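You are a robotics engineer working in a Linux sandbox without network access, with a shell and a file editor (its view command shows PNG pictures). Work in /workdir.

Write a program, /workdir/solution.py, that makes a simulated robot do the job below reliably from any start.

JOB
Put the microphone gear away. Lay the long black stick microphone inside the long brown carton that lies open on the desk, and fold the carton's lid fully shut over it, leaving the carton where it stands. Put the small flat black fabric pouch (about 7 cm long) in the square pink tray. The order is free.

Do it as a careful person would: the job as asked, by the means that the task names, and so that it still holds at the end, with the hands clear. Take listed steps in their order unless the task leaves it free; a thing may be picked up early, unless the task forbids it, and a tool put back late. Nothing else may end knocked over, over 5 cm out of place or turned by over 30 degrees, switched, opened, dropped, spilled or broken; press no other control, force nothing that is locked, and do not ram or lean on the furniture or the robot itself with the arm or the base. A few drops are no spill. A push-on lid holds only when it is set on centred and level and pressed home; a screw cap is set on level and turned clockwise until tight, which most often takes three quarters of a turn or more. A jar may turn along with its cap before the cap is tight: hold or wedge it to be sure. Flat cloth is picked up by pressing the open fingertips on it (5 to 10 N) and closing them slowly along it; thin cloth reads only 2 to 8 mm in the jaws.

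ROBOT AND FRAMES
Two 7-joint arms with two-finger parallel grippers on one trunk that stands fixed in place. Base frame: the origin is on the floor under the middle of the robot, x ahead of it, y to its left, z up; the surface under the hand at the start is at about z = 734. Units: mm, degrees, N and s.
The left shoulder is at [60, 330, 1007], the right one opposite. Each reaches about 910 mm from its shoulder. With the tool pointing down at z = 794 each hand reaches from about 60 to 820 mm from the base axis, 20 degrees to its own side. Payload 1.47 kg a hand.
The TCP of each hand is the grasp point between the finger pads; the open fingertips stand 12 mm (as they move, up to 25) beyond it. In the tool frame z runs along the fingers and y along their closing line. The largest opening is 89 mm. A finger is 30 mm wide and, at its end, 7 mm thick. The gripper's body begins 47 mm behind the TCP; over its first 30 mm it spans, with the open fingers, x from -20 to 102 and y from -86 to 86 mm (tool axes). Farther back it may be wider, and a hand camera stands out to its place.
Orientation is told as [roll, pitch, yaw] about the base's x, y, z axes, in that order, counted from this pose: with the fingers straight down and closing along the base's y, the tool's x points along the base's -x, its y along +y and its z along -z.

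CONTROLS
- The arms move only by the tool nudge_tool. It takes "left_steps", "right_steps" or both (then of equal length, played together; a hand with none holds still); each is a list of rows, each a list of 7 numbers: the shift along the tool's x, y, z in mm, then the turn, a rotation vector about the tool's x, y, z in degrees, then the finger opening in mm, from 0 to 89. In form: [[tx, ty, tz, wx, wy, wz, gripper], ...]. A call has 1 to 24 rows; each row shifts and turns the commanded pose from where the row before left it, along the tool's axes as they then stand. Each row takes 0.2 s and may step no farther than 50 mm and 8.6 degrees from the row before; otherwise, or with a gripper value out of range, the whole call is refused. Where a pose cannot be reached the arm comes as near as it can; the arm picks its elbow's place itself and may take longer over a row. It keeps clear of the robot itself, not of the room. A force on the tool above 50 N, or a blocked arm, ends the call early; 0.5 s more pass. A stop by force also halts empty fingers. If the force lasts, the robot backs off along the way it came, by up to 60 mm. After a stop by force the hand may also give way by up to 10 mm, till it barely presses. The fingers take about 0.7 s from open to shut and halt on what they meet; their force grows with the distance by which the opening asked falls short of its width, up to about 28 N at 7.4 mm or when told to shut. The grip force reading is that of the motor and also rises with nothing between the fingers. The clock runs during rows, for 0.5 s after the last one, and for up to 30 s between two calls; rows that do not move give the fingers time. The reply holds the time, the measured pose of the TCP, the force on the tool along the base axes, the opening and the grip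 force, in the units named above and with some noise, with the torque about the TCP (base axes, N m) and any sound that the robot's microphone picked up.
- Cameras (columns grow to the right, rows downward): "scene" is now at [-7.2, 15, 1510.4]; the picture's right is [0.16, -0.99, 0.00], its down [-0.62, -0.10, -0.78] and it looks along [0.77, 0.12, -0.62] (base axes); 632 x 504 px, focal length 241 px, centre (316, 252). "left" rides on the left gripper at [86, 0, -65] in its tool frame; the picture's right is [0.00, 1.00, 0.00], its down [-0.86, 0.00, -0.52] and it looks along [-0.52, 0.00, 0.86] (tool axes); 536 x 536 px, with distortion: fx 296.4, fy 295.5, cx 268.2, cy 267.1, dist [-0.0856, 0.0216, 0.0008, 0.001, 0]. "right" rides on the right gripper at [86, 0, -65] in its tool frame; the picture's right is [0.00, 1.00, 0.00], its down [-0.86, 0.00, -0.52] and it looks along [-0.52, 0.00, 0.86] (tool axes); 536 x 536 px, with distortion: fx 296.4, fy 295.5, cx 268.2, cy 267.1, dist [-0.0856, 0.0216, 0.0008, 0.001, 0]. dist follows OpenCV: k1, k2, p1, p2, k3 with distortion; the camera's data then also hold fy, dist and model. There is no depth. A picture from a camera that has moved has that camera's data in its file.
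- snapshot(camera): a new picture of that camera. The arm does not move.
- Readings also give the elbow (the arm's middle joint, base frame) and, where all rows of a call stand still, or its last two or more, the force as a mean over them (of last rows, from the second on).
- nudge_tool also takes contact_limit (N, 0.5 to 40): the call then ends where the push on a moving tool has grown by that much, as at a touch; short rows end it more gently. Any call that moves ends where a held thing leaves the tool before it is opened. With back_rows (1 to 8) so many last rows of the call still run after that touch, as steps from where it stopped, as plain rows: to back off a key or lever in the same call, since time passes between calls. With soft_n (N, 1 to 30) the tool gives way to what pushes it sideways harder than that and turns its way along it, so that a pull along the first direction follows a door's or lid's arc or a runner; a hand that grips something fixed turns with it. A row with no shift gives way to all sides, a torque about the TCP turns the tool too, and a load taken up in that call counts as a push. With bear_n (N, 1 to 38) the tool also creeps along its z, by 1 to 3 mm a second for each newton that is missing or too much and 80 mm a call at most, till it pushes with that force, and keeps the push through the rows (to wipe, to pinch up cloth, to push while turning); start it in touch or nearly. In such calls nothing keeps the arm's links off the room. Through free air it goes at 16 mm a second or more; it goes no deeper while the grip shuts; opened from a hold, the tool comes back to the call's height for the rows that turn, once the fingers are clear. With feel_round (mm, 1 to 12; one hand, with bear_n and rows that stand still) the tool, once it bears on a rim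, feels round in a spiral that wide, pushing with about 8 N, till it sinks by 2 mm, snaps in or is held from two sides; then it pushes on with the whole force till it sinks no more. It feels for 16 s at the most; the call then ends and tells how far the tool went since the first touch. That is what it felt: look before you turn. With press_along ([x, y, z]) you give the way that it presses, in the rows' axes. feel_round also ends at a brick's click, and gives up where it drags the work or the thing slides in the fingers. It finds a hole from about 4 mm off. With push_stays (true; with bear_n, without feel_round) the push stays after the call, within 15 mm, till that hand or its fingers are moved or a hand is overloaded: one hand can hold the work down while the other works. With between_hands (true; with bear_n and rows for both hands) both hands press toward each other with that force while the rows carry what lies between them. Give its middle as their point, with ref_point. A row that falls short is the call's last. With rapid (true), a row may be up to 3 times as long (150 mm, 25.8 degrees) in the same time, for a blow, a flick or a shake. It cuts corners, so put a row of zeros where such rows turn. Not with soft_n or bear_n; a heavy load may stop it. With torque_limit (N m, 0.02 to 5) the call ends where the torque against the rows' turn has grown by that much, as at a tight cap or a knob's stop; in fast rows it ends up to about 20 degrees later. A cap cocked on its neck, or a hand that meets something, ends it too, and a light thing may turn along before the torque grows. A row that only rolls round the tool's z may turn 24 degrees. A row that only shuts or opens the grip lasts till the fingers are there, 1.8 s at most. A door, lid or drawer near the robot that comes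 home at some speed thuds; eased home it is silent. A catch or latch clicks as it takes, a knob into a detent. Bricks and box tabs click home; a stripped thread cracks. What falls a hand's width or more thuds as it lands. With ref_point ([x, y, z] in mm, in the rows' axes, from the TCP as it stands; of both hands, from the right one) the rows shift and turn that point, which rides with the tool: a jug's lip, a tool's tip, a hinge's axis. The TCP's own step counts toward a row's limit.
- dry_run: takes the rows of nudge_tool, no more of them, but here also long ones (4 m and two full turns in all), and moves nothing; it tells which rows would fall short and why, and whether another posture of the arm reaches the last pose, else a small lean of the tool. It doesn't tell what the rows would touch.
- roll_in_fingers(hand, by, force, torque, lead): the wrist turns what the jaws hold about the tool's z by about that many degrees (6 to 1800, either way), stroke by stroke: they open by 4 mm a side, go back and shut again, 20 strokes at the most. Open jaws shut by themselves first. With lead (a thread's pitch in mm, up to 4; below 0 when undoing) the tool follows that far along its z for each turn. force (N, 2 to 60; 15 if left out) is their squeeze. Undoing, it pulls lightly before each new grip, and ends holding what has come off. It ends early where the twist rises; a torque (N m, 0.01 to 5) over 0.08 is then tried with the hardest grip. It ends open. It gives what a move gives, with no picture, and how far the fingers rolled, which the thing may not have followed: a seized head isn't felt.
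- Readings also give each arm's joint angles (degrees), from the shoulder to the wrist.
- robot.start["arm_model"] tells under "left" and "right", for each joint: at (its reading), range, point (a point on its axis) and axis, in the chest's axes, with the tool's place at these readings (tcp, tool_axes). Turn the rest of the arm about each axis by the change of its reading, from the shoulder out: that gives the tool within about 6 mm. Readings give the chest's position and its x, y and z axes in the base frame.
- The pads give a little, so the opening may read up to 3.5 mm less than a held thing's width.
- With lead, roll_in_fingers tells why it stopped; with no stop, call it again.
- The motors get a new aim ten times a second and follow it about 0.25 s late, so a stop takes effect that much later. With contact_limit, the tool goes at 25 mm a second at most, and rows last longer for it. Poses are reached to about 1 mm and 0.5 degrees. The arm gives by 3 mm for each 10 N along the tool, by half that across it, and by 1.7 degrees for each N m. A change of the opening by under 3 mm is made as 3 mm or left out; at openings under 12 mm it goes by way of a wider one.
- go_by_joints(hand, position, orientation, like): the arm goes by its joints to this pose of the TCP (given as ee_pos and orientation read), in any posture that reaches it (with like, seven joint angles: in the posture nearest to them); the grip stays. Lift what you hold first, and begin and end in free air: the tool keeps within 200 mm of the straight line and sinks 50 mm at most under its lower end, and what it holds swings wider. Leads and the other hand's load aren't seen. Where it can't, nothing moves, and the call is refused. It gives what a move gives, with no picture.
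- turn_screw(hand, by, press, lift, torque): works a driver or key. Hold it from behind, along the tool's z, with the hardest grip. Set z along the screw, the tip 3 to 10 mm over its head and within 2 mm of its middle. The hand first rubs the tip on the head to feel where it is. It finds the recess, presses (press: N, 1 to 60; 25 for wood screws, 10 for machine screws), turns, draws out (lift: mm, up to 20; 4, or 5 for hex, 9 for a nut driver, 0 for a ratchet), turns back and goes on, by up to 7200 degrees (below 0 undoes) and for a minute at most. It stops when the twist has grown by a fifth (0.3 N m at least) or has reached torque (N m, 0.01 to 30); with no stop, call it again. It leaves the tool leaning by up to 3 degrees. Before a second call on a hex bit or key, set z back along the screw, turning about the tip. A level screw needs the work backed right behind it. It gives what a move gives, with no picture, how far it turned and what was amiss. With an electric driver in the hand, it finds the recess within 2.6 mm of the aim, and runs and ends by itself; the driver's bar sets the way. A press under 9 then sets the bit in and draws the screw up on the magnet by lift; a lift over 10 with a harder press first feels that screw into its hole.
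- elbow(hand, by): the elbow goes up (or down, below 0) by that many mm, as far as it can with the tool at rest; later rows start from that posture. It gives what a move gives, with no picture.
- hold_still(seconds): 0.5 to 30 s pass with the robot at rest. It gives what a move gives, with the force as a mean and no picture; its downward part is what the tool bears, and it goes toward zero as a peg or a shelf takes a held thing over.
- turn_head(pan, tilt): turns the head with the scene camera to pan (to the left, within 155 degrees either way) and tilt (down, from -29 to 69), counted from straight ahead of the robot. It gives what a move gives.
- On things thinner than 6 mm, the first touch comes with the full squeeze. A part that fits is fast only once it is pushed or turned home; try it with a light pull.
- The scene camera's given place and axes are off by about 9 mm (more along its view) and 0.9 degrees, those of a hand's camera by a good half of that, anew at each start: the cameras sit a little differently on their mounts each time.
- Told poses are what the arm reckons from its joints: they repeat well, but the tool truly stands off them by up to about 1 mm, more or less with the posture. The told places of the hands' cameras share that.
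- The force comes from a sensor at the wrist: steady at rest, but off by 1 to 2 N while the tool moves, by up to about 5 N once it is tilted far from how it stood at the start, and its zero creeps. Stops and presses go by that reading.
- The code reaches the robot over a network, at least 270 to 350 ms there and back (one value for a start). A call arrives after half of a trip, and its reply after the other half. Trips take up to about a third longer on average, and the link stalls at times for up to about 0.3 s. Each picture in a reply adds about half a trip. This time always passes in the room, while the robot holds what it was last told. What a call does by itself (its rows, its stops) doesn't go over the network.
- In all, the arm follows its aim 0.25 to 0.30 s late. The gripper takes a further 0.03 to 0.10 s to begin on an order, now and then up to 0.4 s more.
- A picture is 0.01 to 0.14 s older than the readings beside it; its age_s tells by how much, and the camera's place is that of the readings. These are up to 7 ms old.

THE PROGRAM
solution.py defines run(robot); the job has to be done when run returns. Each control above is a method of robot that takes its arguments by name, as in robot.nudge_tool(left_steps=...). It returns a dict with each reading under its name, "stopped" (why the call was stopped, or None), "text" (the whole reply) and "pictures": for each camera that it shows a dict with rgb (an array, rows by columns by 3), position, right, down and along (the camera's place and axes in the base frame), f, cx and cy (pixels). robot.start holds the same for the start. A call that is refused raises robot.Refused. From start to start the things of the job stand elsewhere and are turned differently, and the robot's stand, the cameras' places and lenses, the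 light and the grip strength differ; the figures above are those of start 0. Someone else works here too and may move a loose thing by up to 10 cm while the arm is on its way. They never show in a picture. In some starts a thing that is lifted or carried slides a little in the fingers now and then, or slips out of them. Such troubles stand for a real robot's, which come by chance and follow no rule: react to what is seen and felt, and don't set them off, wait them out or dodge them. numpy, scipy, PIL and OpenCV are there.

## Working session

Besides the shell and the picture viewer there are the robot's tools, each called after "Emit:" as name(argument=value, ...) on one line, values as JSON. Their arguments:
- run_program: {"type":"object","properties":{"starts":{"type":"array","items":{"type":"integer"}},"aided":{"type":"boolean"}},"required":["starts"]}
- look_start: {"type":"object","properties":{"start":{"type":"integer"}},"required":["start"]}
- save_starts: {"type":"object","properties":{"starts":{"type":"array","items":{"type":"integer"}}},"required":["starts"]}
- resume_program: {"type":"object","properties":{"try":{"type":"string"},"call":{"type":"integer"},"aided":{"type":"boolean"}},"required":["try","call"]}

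Start 0 reads:
clock: 0.0
left_ee_pos: [505.7, 394.5, 1041.5]
left_orientation: [0.0, 0.0, 0.0]
left_force: [0.0, 0.0, 0.0]
left_wrist_torque: [0.0, 0.0, 0.0]
left_opening: 88.8
left_grip_force: 0.0
left_joint angles: [-89.8, -22.2, 70.1, 110.1, 21.3, 78.6, 154.4]
left_elbow: [109.1, 236.0, 1285.1]
right_ee_pos: [461.2, -42.6, 988.1]
right_orientation: [0.0, 0.0, 0.0]
right_force: [0.0, 0.0, 0.0]
right_wrist_torque: [0.0, 0.0, 0.0]
right_opening: 88.8
right_grip_force: 0.3
right_joint angles: [23.7, 3.8, 12.3, 109.0, -0.9, 67.2, -143.7]
right_elbow: [120.0, -291.1, 1296.0]
chest position: [-0.0, -0.2, 1007.0]
chest axes: [[1.0, -0.0002, 0.0], [0.0002, 1.0, 0.0], [0.0, 0.0, 1.0]]
head pan, tilt: [9.0, 38.6]
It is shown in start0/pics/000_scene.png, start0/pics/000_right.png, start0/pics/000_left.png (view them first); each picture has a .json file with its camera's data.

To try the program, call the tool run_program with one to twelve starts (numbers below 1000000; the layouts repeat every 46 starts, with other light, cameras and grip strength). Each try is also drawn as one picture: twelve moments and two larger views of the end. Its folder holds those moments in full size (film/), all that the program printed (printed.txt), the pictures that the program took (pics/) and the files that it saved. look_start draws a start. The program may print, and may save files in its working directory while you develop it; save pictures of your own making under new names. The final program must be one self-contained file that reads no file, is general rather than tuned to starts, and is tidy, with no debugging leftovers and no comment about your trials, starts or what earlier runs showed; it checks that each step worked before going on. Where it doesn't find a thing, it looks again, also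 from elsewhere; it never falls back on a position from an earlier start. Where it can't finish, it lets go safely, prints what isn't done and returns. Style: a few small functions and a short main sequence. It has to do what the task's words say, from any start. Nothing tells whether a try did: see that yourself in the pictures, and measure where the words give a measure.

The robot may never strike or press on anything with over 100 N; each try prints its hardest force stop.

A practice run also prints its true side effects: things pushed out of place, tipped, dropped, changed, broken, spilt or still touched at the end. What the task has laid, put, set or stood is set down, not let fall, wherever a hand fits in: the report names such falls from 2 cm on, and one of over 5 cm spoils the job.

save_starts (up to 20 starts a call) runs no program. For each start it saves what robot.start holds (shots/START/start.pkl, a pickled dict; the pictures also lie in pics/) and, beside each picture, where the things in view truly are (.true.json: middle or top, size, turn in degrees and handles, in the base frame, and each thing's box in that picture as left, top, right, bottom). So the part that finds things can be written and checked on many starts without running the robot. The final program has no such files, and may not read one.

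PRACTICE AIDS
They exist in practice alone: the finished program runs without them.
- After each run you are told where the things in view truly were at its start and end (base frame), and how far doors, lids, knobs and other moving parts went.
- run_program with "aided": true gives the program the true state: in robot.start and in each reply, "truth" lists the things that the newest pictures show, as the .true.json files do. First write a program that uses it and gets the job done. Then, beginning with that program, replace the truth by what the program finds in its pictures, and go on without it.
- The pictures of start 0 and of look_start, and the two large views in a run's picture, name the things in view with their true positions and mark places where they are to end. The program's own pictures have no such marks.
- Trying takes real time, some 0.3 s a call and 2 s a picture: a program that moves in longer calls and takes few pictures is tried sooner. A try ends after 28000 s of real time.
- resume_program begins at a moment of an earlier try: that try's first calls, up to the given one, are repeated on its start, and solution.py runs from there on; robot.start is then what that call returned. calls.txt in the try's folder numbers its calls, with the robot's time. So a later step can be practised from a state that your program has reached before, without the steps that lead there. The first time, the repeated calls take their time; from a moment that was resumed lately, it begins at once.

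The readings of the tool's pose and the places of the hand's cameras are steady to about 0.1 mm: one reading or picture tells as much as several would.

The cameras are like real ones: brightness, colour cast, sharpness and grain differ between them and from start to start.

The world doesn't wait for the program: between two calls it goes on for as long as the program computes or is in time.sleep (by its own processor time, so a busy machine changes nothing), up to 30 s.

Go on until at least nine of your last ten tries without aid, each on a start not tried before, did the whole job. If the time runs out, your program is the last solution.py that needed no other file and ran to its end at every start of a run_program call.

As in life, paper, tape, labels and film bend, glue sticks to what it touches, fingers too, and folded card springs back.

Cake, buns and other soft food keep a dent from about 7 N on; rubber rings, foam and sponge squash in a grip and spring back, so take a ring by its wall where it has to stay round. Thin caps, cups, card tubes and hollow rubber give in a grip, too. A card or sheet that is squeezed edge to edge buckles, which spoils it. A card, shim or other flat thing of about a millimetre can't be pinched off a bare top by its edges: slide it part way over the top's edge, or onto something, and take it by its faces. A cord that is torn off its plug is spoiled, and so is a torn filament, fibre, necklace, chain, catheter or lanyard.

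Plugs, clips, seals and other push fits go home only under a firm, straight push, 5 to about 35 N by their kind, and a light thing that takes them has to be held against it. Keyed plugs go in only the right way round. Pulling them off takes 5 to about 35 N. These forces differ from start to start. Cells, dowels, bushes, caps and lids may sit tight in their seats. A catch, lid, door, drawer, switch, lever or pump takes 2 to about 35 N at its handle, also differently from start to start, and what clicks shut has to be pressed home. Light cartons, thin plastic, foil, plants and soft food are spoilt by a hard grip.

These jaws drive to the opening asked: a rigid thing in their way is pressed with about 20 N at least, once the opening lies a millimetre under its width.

```bash
cd /workdir; ls -laR . | head -50; cat start0/pics/*.json; nproc; free -g; python3 -V; pip list 2>/dev/null
```

```text
.:
total 16
drwxr-xr-x  4 agent agent 4096 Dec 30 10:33 .
drwxr-xr-x 22 root  root  4096 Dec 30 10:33 ..
drwxr-xr-x  2 agent agent 4096 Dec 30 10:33 pics
drwxr-xr-x  3 agent agent 4096 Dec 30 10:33 start0

./pics:
total 8
drwxr-xr-x 2 agent agent 4096 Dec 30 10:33 .
drwxr-xr-x 4 agent agent 4096 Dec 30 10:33 ..

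./start0:
total 12
drwxr-xr-x 3 agent agent 4096 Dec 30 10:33 .
drwxr-xr-x 4 agent agent 4096 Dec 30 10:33 ..
drwxr-xr-x 2 agent agent 4096 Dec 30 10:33 pics

./start0/pics:
total 1296
drwxr-xr-x 2 agent agent   4096 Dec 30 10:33 .
drwxr-xr-x 3 agent agent   4096 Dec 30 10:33 ..
-rw-r--r-- 1 agent agent    271 Jan  1  1970 000_left.json
-rw-r--r-- 1 agent agent 454520 Jan  1  1970 000_left.png
-rw-r--r-- 1 agent agent    272 Jan  1  1970 000_right.json
-rw-r--r-- 1 agent agent 425716 Jan  1  1970 000_right.png
-rw-r--r-- 1 agent agent    193 Jan  1  1970 000_scene.json
-rw-r--r-- 1 agent agent 422401 Jan  1  1970 000_scene.png
{"position": [420.4, 393.7, 1106.6], "right": [0.0002, 1.0, -0.0007], "down": [0.8559, 0.0003, 0.5172], "along": [0.5172, -0.0007, -0.8559], "f": 296.4, "cx": 268.2, "cy": 267.1, "fy": 295.5, "dist": [-0.0856, 0.0216, 0.0008, 0.001, 0], "model": "radial", "age_s": 0.048}{"position": [375.0, -42.4, 1052.2], "right": [0.0009, 1.0, -0.0001], "down": [0.8557, -0.0008, 0.5175], "along": [0.5176, -0.0006, -0.8557], "f": 296.4, "cx": 268.2, "cy": 267.1, "fy": 295.5, "dist": [-0.0856, 0.0216, 0.0008, 0.001, 0], "model": "radial", "age_s": 0.039}{"position": [-7.2, 15.0, 1510.4], "right": [0.156, -0.9878, 0.0], "down": [-0.6163, -0.0973, -0.7815], "along": [0.7719, 0.1219, -0.6239], "f": 240.6, "cx": 316.0, "cy": 252.0, "age_s": 0.045}2
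               total        used        free      shared  buff/cache   available
Mem:               3           0           3           0           0           3
Swap:              0           0           0
Python 3.13.15
```

View /workdir/start0/pics/000_scene.png

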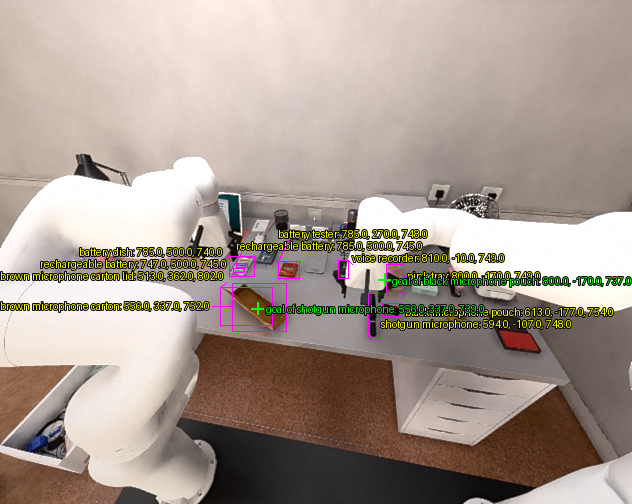

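View /workdir/start0/pics/000_right.png

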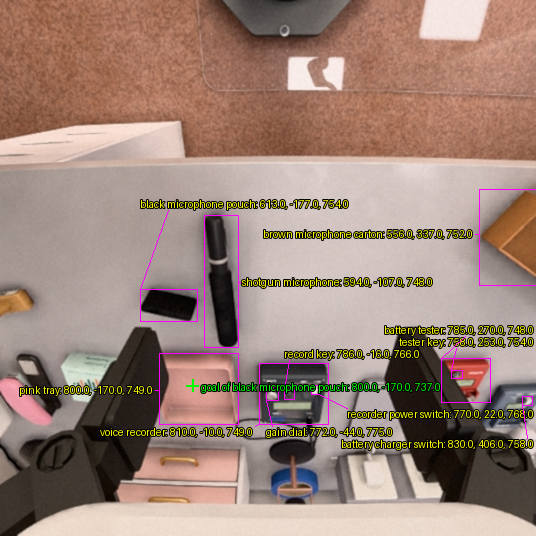

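View /workdir/start0/pics/000_left.png

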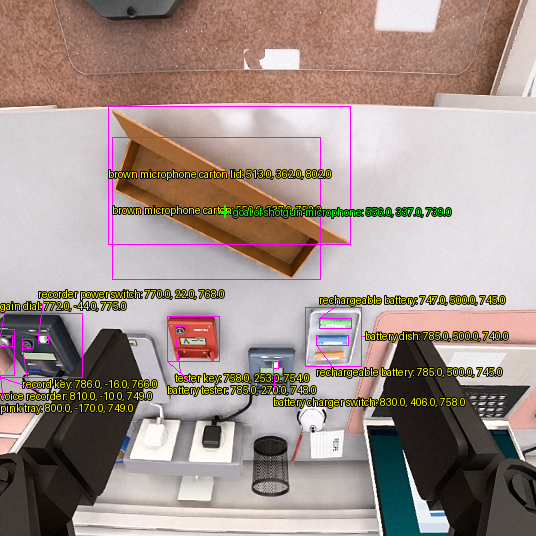

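Emit:
save_starts(starts=[0,1,2,3,4,5,6,7,8,9,10,11,12,13,14,15,16,17,18,19])

```text
shots/0: start.pkl, pics/000_scene.true.json, pics/000_right.true.json, pics/000_left.true.json
shots/1: start.pkl, pics/000_scene.true.json, pics/000_right.true.json, pics/000_left.true.json
shots/2: start.pkl, pics/000_scene.true.json, pics/000_right.true.json, pics/000_left.true.json
shots/3: start.pkl, pics/000_scene.true.json, pics/000_right.true.json, pics/000_left.true.json
shots/4: start.pkl, pics/000_scene.true.json, pics/000_right.true.json, pics/000_left.true.json
shots/5: start.pkl, pics/000_scene.true.json, pics/000_right.true.json, pics/000_left.true.json
shots/6: start.pkl, pics/000_scene.true.json, pics/000_right.true.json, pics/000_left.true.json
shots/7: start.pkl, pics/000_scene.true.json, pics/000_right.true.json, pics/000_left.true.json
shots/8: start.pkl, pics/000_scene.true.json, pics/000_right.true.json, pics/000_left.true.json
shots/9: start.pkl, pics/000_scene.true.json, pics/000_right.true.json, pics/000_left.true.json
shots/10: start.pkl, pics/000_scene.true.json, pics/000_right.true.json, pics/000_left.true.json
shots/11: start.pkl, pics/000_scene.true.json, pics/000_right.true.json, pics/000_left.true.json
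shots/12: start.pkl, pics/000_scene.true.json, pics/000_right.true.json, pics/000_left.true.json
shots/13: start.pkl, pics/000_scene.true.json, pics/000_right.true.json, pics/000_left.true.json
shots/14: start.pkl, pics/000_scene.true.json, pics/000_right.true.json, pics/000_left.true.json
shots/15: start.pkl, pics/000_scene.true.json, pics/000_right.true.json, pics/000_left.true.json
shots/16: start.pkl, pics/000_scene.true.json, pics/000_right.true.json, pics/000_left.true.json
shots/17: start.pkl, pics/000_scene.true.json, pics/000_right.true.json, pics/000_left.true.json
shots/18: start.pkl, pics/000_scene.true.json, pics/000_right.true.json, pics/000_left.true.json
shots/19: start.pkl, pics/000_scene.true.json, pics/000_right.true.json, pics/000_left.true.json
```

```bash
cd /workdir; ls -R shots | head -30; python3 -c "
import numpy, scipy, cv2, PIL; print(numpy.__version__, scipy.__version__, cv2.__version__, PIL.__version__)"; python3 -c "import matplotlib" ; python3 -c "import torch"; python3 -c "import sklearn"; which gcc
```

```text
shots:
0
1
10
11
12
13
14
15
16
17
18
19
2
3
4
5
6
7
8
9

shots/0:
pics
start.pkl

shots/0/pics:
000_left.json
000_left.png
000_left.true.json
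2.3.5 1.16.1 4.12.0 12.3.0Traceback (most recent call last):
  File "<string>", line 1, in <module>
    import matplotlib
ModuleNotFoundError: No module named 'matplotlib'
Traceback (most recent call last):
  File "<string>", line 1, in <module>
    import torch
ModuleNotFoundError: No module named 'torch'
Traceback (most recent call last):
  File "<string>", line 1, in <module>
    import sklearn
ModuleNotFoundError: No module named 'sklearn'
which: no gcc in (/usr/local/sbin:/usr/local/bin:/usr/sbin:/usr/bin:/sbin:/bin)
```

```bash
cd /workdir; cat shots/0/pics/000_left.true.json; echo; cat shots/0/pics/000_right.true.json; echo; cat shots/0/pics/000_scene.true.json; echo; python3 -c "
import pickle
s=pickle.load(open('shots/0/start.pkl','rb'))
for k,v in s.items():
    if k=='pictures':
        for c,p in v.items(): print(c,{a:(b if a!='rgb' else b.shape) for a,b in p.items()})
    else: print(k,repr(v))
"
```

```text
{"time_s": 0.0, "things": [{"name": "shotgun microphone", "centre": [594.0, -107.0, 748.0], "size": [200.0, 29.0, 29.0], "yaw": 1.0, "tilt": 0, "foot_top_z": [734.0, 763.0]}, {"name": "brown microphone carton", "centre": [556.0, 337.0, 752.0], "size": [246.0, 68.0, 36.0], "yaw": 60.0, "tilt": 0, "foot_top_z": [734.0, 769.0], "box": [112, 137, 320, 279]}, {"name": "black microphone pouch", "centre": [613.0, -177.0, 754.0], "size": [12.0, 66.0, 40.0], "yaw": -15.0, "tilt": 0, "foot_top_z": [734.0, 774.0]}, {"name": "pink tray", "top": [800.0, -170.0, 737.0], "size": [122.0, 142.0], "yaw": -90.0}, {"name": "brown microphone carton lid", "centre": [513.0, 362.0, 802.0], "handles": [[500.0, 370.0, 828.0]], "moves": "turns", "axis": [-0.5, -0.86, 0.0], "pivot": [527.0, 354.0, 772.0], "now": 120.0, "shut_open": [0.0, 170.0], "box": [108, 106, 350, 244]}, {"name":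 "gain dial", "centre": [772.0, -44.0, 775.0], "handles": [[772.0, -44.0, 777.0]], "moves": "turns", "axis": [0.0, 0.0, -1.0], "pivot": [772.0, -44.0, 764.0], "now": 120.0, "shut_open": [0.0, 240.0], "box": [-3, 335, 12, 346]}, {"name": "recorder power switch", "centre": [770.0, 22.0, 768.0], "handles": [[770.0, 22.0, 769.0]], "moves": "slides", "axis": [0.0, -1.0, 0.0], "now": 0.0, "shut_open": [0.0, 12.0], "box": [38, 335, 48, 343]}, {"name": "record key", "centre": [786.0, -16.0, 766.0], "handles": [[786.0, -16.0, 767.0]], "moves": "slides", "axis": [0.0, 0.0, -1.0], "now": -0.0, "shut_open": [0.0, 2.0], "box": [22, 339, 33, 348]}, {"name": "rechargeable battery", "centre": [747.0, 500.0, 745.0], "size": [50.0, 14.0, 14.0], "yaw": -94.0, "tilt": 15, "foot_top_z": [736.0, 754.0], "box": [319, 318, 351, 328]}, {"name": "tester key", "centre": [758.0, 253.0, 754.0], "handles": [[758.0, 253.0, 755.0]], "moves": "slides", "axis": [0.0, 0.0, -1.0], "now": -0.0, "shut_open": [0.0, 2.0], "box": [175, 326, 185, 335]}, {"name": "rechargeable battery", "centre": [785.0, 500.0, 745.0], "size": [50.0, 14.0, 14.0], "yaw": -90.0, "tilt": 15, "foot_top_z": [736.0, 754.0], "box": [316, 335, 348, 345]}, {"name": "voice recorder", "centre": [810.0, -10.0, 749.0], "size": [105.0, 130.0, 30.0], "yaw": -90.0, "tilt": 0, "foot_top_z": [734.0, 764.0], "box": [-6, 313, 82, 377]}, {"name": "battery dish", "centre": [785.0, 500.0, 740.0], "size": [80.0, 125.0, 12.0], "yaw": -90.0, "tilt": 0, "foot_top_z": [734.0, 746.0], "box": [305, 307, 361, 366]}, {"name": "battery tester", "centre": [785.0, 270.0, 748.0], "size": [75.0, 85.0, 29.0], "yaw": -90.0, "tilt": 0, "foot_top_z": [734.0, 763.0], "box": [167, 316, 219, 361]}, {"name": "battery charger switch", "centre": [830.0, 406.0, 758.0], "handles":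 [[830.0, 406.0, 759.0]], "moves": "slides", "axis": [0.0, -1.0, 0.0], "now": 0.0, "shut_open": [0.0, 12.0], "box": [273, 361, 278, 368]}, {"name": "pink tray", "centre": [800.0, -170.0, 749.0], "size": [130.0, 150.0, 30.0], "yaw": -90.0, "tilt": 0, "foot_top_z": [734.0, 764.0], "box": [-8, 329, 14, 375]}]}
{"time_s": 0.0, "things": [{"name": "shotgun microphone", "centre": [594.0, -107.0, 748.0], "size": [200.0, 29.0, 29.0], "yaw": 1.0, "tilt": 0, "foot_top_z": [734.0, 763.0], "box": [204, 215, 238, 347]}, {"name": "brown microphone carton", "centre": [556.0, 337.0, 752.0], "size": [246.0, 68.0, 36.0], "yaw": 60.0, "tilt": 0, "foot_top_z": [734.0, 769.0], "box": [479, 189, 547, 285]}, {"name": "black microphone pouch", "centre": [613.0, -177.0, 754.0], "size": [12.0, 66.0, 40.0], "yaw": -15.0, "tilt": 0, "foot_top_z": [734.0, 774.0], "box": [140, 289, 197, 321]}, {"name": "pink tray", "top": [800.0, -170.0, 737.0], "size": [122.0, 142.0], "yaw": -90.0}, {"name": "brown microphone carton lid", "centre": [513.0, 362.0, 802.0], "handles": [[500.0, 370.0, 828.0]], "moves": "turns", "axis": [-0.5, -0.86, 0.0], "pivot": [527.0, 354.0, 772.0], "now": 120.0, "shut_open": [0.0, 170.0]}, {"name": "gain dial", "centre": [772.0, -44.0, 775.0], "handles": [[772.0, -44.0, 777.0]], "moves": "turns", "axis": [0.0, 0.0, -1.0], "pivot": [772.0, -44.0, 764.0], "now": 120.0, "shut_open": [0.0, 240.0], "box": [266, 387, 278, 400]}, {"name": "recorder power switch", "centre": [770.0, 22.0, 768.0], "handles": [[770.0, 22.0, 769.0]], "moves": "slides", "axis": [0.0, -1.0, 0.0], "now": 0.0, "shut_open": [0.0, 12.0], "box": [311, 385, 318, 394]}, {"name": "record key", "centre": [786.0, -16.0, 766.0], "handles": [[786.0, -16.0, 767.0]], "moves": "slides", "axis": [0.0, 0.0, -1.0], "now": -0.0, "shut_open":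 [0.0, 2.0], "box": [284, 390, 294, 399]}, {"name": "rechargeable battery", "centre": [747.0, 500.0, 745.0], "size": [50.0, 14.0, 14.0], "yaw": -94.0, "tilt": 15, "foot_top_z": [736.0, 754.0]}, {"name": "tester key", "centre": [758.0, 253.0, 754.0], "handles": [[758.0, 253.0, 755.0]], "moves": "slides", "axis": [0.0, 0.0, -1.0], "now": -0.0, "shut_open": [0.0, 2.0], "box": [451, 370, 462, 378]}, {"name": "rechargeable battery", "centre": [785.0, 500.0, 745.0], "size": [50.0, 14.0, 14.0], "yaw": -90.0, "tilt": 15, "foot_top_z": [736.0, 754.0]}, {"name": "voice recorder", "centre": [810.0, -10.0, 749.0], "size": [105.0, 130.0, 30.0], "yaw": -90.0, "tilt": 0, "foot_top_z": [734.0, 764.0], "box": [259, 363, 328, 424]}, {"name": "battery dish", "centre": [785.0, 500.0, 740.0], "size": [80.0, 125.0, 12.0], "yaw": -90.0, "tilt": 0, "foot_top_z": [734.0, 746.0]}, {"name": "battery tester", "centre": [785.0, 270.0, 748.0], "size": [75.0, 85.0, 29.0], "yaw": -90.0, "tilt": 0, "foot_top_z": [734.0, 763.0], "box": [441, 358, 490, 402]}, {"name": "battery charger switch", "centre": [830.0, 406.0, 758.0], "handles": [[830.0, 406.0, 759.0]], "moves": "slides", "axis": [0.0, -1.0, 0.0], "now": 0.0, "shut_open": [0.0, 12.0], "box": [522, 396, 532, 405]}, {"name": "pink tray", "centre": [800.0, -170.0, 749.0], "size": [130.0, 150.0, 30.0], "yaw": -90.0, "tilt": 0, "foot_top_z": [734.0, 764.0], "box": [159, 353, 238, 424]}]}
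{"time_s": 0.0, "things": [{"name": "shotgun microphone", "centre": [594.0, -107.0, 748.0], "size": [200.0, 29.0, 29.0], "yaw": 1.0, "tilt": 0, "foot_top_z": [734.0, 763.0], "box": [368, 293, 377, 337]}, {"name": "brown microphone carton", "centre": [556.0, 337.0, 752.0], "size": [246.0, 68.0, 36.0], "yaw": 60.0, "tilt": 0, "foot_top_z": [734.0, 769.0], "box": [232, 283, 286, 331]}, {"name": "black microphone pouch", "centre": [613.0, -177.0, 754.0], "size": [12.0, 66.0, 40.0], "yaw": -15.0, "tilt": 0, "foot_top_z": [734.0, 774.0], "box": [382, 303, 401, 316]}, {"name": "pink tray", "top": [800.0, -170.0, 737.0], "size": [122.0, 142.0], "yaw": -90.0}, {"name": "brown microphone carton lid", "centre": [513.0, 362.0, 802.0], "handles": [[500.0, 370.0, 828.0]], "moves": "turns", "axis": [-0.5, -0.86, 0.0], "pivot": [527.0, 354.0, 772.0], "now": 120.0, "shut_open": [0.0, 170.0], "box": [220, 287, 272, 325]}, {"name": "gain dial", "centre": [772.0, -44.0, 775.0], "handles": [[772.0, -44.0, 777.0]], "moves": "turns", "axis": [0.0, 0.0, -1.0], "pivot": [772.0, -44.0, 764.0], "now": 120.0, "shut_open": [0.0, 240.0]}, {"name": "recorder power switch", "centre": [770.0, 22.0, 768.0], "handles": [[770.0, 22.0, 769.0]], "moves": "slides", "axis": [0.0, -1.0, 0.0], "now": 0.0, "shut_open": [0.0, 12.0]}, {"name": "record key", "centre": [786.0, -16.0, 766.0], "handles": [[786.0, -16.0, 767.0]], "moves": "slides", "axis": [0.0, 0.0, -1.0], "now": -0.0, "shut_open": [0.0, 2.0]}, {"name": "rechargeable battery", "centre": [747.0, 500.0, 745.0], "size": [50.0, 14.0, 14.0], "yaw": -94.0, "tilt": 15, "foot_top_z": [736.0, 754.0], "box": [233, 268, 244, 272]}, {"name": "tester key", "centre": [758.0, 253.0, 754.0], "handles": [[758.0, 253.0, 755.0]], "moves": "slides", "axis": [0.0, 0.0, -1.0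], "now": -0.0, "shut_open": [0.0, 2.0]}, {"name": "rechargeable battery", "centre": [785.0, 500.0, 745.0], "size": [50.0, 14.0, 14.0], "yaw": -90.0, "tilt": 15, "foot_top_z": [736.0, 754.0], "box": [236, 263, 247, 267]}, {"name": "voice recorder", "centre": [810.0, -10.0, 749.0], "size": [105.0, 130.0, 30.0], "yaw": -90.0, "tilt": 0, "foot_top_z": [734.0, 764.0], "box": [338, 260, 348, 278]}, {"name": "battery dish", "centre": [785.0, 500.0, 740.0], "size": [80.0, 125.0, 12.0], "yaw": -90.0, "tilt": 0, "foot_top_z": [734.0, 746.0], "box": [229, 256, 254, 276]}, {"name": "battery tester", "centre": [785.0, 270.0, 748.0], "size": [75.0, 85.0, 29.0], "yaw": -90.0, "tilt": 0, "foot_top_z": [734.0, 763.0], "box": [278, 261, 299, 278]}, {"name": "battery charger switch", "centre": [830.0, 406.0, 758.0], "handles": [[830.0, 406.0, 759.0]], "moves": "slides", "axis": [0.0, -1.0, 0.0], "now": 0.0, "shut_open": [0.0, 12.0]}, {"name": "pink tray", "centre": [800.0, -170.0, 749.0], "size": [130.0, 150.0, 30.0], "yaw": -90.0, "tilt": 0, "foot_top_z": [734.0, 764.0], "box": [386, 264, 403, 293]}]}
stopped None
text 'clock: 0.0\nleft_ee_pos: [505.7, 394.5, 1041.5]\nleft_orientation: [0.0, 0.0, 0.0]\nleft_force: [0.0, 0.0, 0.0]\nleft_wrist_torque: [0.0, 0.0, 0.0]\nleft_opening: 88.8\nleft_grip_force: 0.0\nleft_joint angles: [-89.8, -22.2, 70.1, 110.1, 21.3, 78.6, 154.4]\nleft_elbow: [109.1, 236.0, 1285.1]\nright_ee_pos: [461.2, -42.6, 988.1]\nright_orientation: [0.0, 0.0, 0.0]\nright_force: [0.0, 0.0, 0.0]\nright_wrist_torque: [0.0, 0.0, 0.0]\nright_opening: 88.8\nright_grip_force: 0.3\nright_joint angles: [23.7, 3.8, 12.3, 109.0, -0.9, 67.2, -143.7]\nright_elbow: [120.0, -291.1, 1296.0]\nchest position: [-0.0, -0.2, 1007.0]\nchest axes: [[1.0, -0.0002, 0.0], [0.0002, 1.0, 0.0], [0.0,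 0.0, 1.0]]\nhead pan, tilt: [9.0, 38.6]'
clock 0.0
left_ee_pos [505.7, 394.5, 1041.5]
left_orientation [0.0, 0.0, 0.0]
left_force [0.0, 0.0, 0.0]
left_wrist_torque [0.0, 0.0, 0.0]
left_opening 88.8
left_grip_force 0.0
left_joint angles [-89.8, -22.2, 70.1, 110.1, 21.3, 78.6, 154.4]
left_elbow [109.1, 236.0, 1285.1]
right_ee_pos [461.2, -42.6, 988.1]
right_orientation [0.0, 0.0, 0.0]
right_force [0.0, 0.0, 0.0]
right_wrist_torque [0.0, 0.0, 0.0]
right_opening 88.8
right_grip_force 0.3
right_joint angles [23.7, 3.8, 12.3, 109.0, -0.9, 67.2, -143.7]
right_elbow [120.0, -291.1, 1296.0]
chest position [-0.0, -0.2, 1007.0]
chest axes [[1.0, -0.0002, 0.0], [0.0002, 1.0, 0.0], [0.0, 0.0, 1.0]]
head pan, tilt [9.0, 38.6]
scene {'position': array([  -7.2,   15. , 1510.4]), 'right': array([ 0.156 , -0.9878,  0.    ]), 'down': array([-0.6163, -0.0973, -0.7815]), 'along': array([ 0.7719,  0.1219, -0.6239]), 'f': 240.6, 'cx': 316.0, 'cy': 252.0, 'age_s': 0.045, 'rgb': (504, 632, 3)}
right {'position': array([ 375. ,  -42.4, 1052.2]), 'right': array([ 9.e-04,  1.e+00, -1.e-04]), 'down': array([ 8.557e-01, -8.000e-04,  5.175e-01]), 'along': array([ 5.176e-01, -6.000e-04, -8.557e-01]), 'f': 296.4, 'cx': 268.2, 'cy': 267.1, 'fy': 295.5, 'dist': array([-0.0856,  0.0216,  0.0008,  0.001 ,  0.    ]), 'model': 'radial', 'age_s': 0.039, 'rgb': (536, 536, 3)}
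left {'position': array([ 420.4,  393.7, 1106.6]), 'right': array([ 2.e-04,  1.e+00, -7.e-04]), 'down': array([8.559e-01, 3.000e-04, 5.172e-01]), 'along': array([ 5.172e-01, -7.000e-04, -8.559e-01]), 'f': 296.4, 'cx': 268.2, 'cy': 267.1, 'fy': 295.5, 'dist': array([-0.0856,  0.0216,  0.0008,  0.001 ,  0.    ]), 'model': 'radial', 'age_s': 0.048, 'rgb': (536, 536, 3)}
arm_model {'left': {'at': [-89.84, -22.18, 70.09, 110.09, 21.27, 78.62, 154.4], 'range': [[-175.0, 175.0], [-116.0, 118.0], [-175.0, 175.0], [-3.0, 181.0], [-175.0, 175.0], [-95.0, 178.0], [-175.0, 175.0]], 'point': [[60.0, 330.0, 0.0], [60.0, 330.0, 0.0], [59.7, 219.4, 271.3], [109.1, 235.8, 278.1], [436.9, 361.7, 281.3], [436.9, 361.7, 281.3], [505.5, 394.5, 184.3]], 'axis': [[0.0, 0.0, -1.0], [-1.0, 0.0028, 0.0], [0.0011, 0.3775, -0.926], [-0.3382, 0.8716, 0.355], [-0.8842, -0.4234, 0.1973], [-0.432, 0.9019, -0.0007], [-0.0003, 0.0006, 1.0]], 'slides': [False, False, False, False, False, False, False], 'tcp': [505.5, 394.4, 34.5], 'tool_axes': [[-1.0, 0.0, -0.0003], [0.0, 1.0, -0.0006], [0.0003, -0.0006, -1.0]]}, 'right': {'at': [23.7, 3.85, 12.28, 109.02, -0.89, 67.18, -143.66], 'range': [[-175.0, 175.0], [-116.0, 118.0], [-175.0, 175.0], [-3.0, 181.0], [-175.0, 175.0], [-95.0, 178.0], [-175.0, 175.0]], 'point': [[60.0, -330.0, 0.0], [60.0, -330.0, 0.0], [78.0, -322.1, 292.3], [120.4, -291.3, 288.9], [399.8, -87.5, 227.8], [399.8, -87.5, 227.8], [461.1, -42.5, 130.8]], 'axis': [[0.0, 0.0, 1.0], [-0.402, 0.9156, 0.0], [0.0615, 0.027, 0.9977], [-0.5871, 0.8094, 0.0143], [0.7431, 0.5459, -0.3871], [-0.5921, 0.8059, -0.0001], [0.0006, 0.0003, -1.0]], 'slides': [False, False, False, False, False, False, False], 'tcp': [461.2, -42.5, -19.0], 'tool_axes': [[-1.0, 0.0006, -0.0006], [0.0006, 1.0, 0.0003], [0.0006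, 0.0003, -1.0]]}}
```

Emit:
save_starts(starts=[20,21,22,23,24,25,26,27,28,29,30,31,32,33,34,35,36,37,38,39])

```text
shots/20: start.pkl, pics/000_scene.true.json, pics/000_right.true.json, pics/000_left.true.json
shots/21: start.pkl, pics/000_scene.true.json, pics/000_right.true.json, pics/000_left.true.json
shots/22: start.pkl, pics/000_scene.true.json, pics/000_right.true.json, pics/000_left.true.json
shots/23: start.pkl, pics/000_scene.true.json, pics/000_right.true.json, pics/000_left.true.json
shots/24: start.pkl, pics/000_scene.true.json, pics/000_right.true.json, pics/000_left.true.json
shots/25: start.pkl, pics/000_scene.true.json, pics/000_right.true.json, pics/000_left.true.json
shots/26: start.pkl, pics/000_scene.true.json, pics/000_right.true.json, pics/000_left.true.json
shots/27: start.pkl, pics/000_scene.true.json, pics/000_right.true.json, pics/000_left.true.json
shots/28: start.pkl, pics/000_scene.true.json, pics/000_right.true.json, pics/000_left.true.json
shots/29: start.pkl, pics/000_scene.true.json, pics/000_right.true.json, pics/000_left.true.json
shots/30: start.pkl, pics/000_scene.true.json, pics/000_right.true.json, pics/000_left.true.json
shots/31: start.pkl, pics/000_scene.true.json, pics/000_right.true.json, pics/000_left.true.json
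shots/32: start.pkl, pics/000_scene.true.json, pics/000_right.true.json, pics/000_left.true.json
shots/33: start.pkl, pics/000_scene.true.json, pics/000_right.true.json, pics/000_left.true.json
shots/34: start.pkl, pics/000_scene.true.json, pics/000_right.true.json, pics/000_left.true.json
shots/35: start.pkl, pics/000_scene.true.json, pics/000_right.true.json, pics/000_left.true.json
shots/36: start.pkl, pics/000_scene.true.json, pics/000_right.true.json, pics/000_left.true.json
shots/37: start.pkl, pics/000_scene.true.json, pics/000_right.true.json, pics/000_left.true.json
shots/38: start.pkl, pics/000_scene.true.json, pics/000_right.true.json, pics/000_left.true.json
shots/39: start.pkl, pics/000_scene.true.json, pics/000_right.true.json, pics/000_left.true.json
```

Emit:
save_starts(starts=[40,41,42,43,44,45,46,47,48,49])

```text
shots/40: start.pkl, pics/000_scene.true.json, pics/000_right.true.json, pics/000_left.true.json
shots/41: start.pkl, pics/000_scene.true.json, pics/000_right.true.json, pics/000_left.true.json
shots/42: start.pkl, pics/000_scene.true.json, pics/000_right.true.json, pics/000_left.true.json
shots/43: start.pkl, pics/000_scene.true.json, pics/000_right.true.json, pics/000_left.true.json
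shots/44: start.pkl, pics/000_scene.true.json, pics/000_right.true.json, pics/000_left.true.json
shots/45: start.pkl, pics/000_scene.true.json, pics/000_right.true.json, pics/000_left.true.json
shots/46: start.pkl, pics/000_scene.true.json, pics/000_right.true.json, pics/000_left.true.json
shots/47: start.pkl, pics/000_scene.true.json, pics/000_right.true.json, pics/000_left.true.json
shots/48: start.pkl, pics/000_scene.true.json, pics/000_right.true.json, pics/000_left.true.json
shots/49: start.pkl, pics/000_scene.true.json, pics/000_right.true.json, pics/000_left.true.json
```

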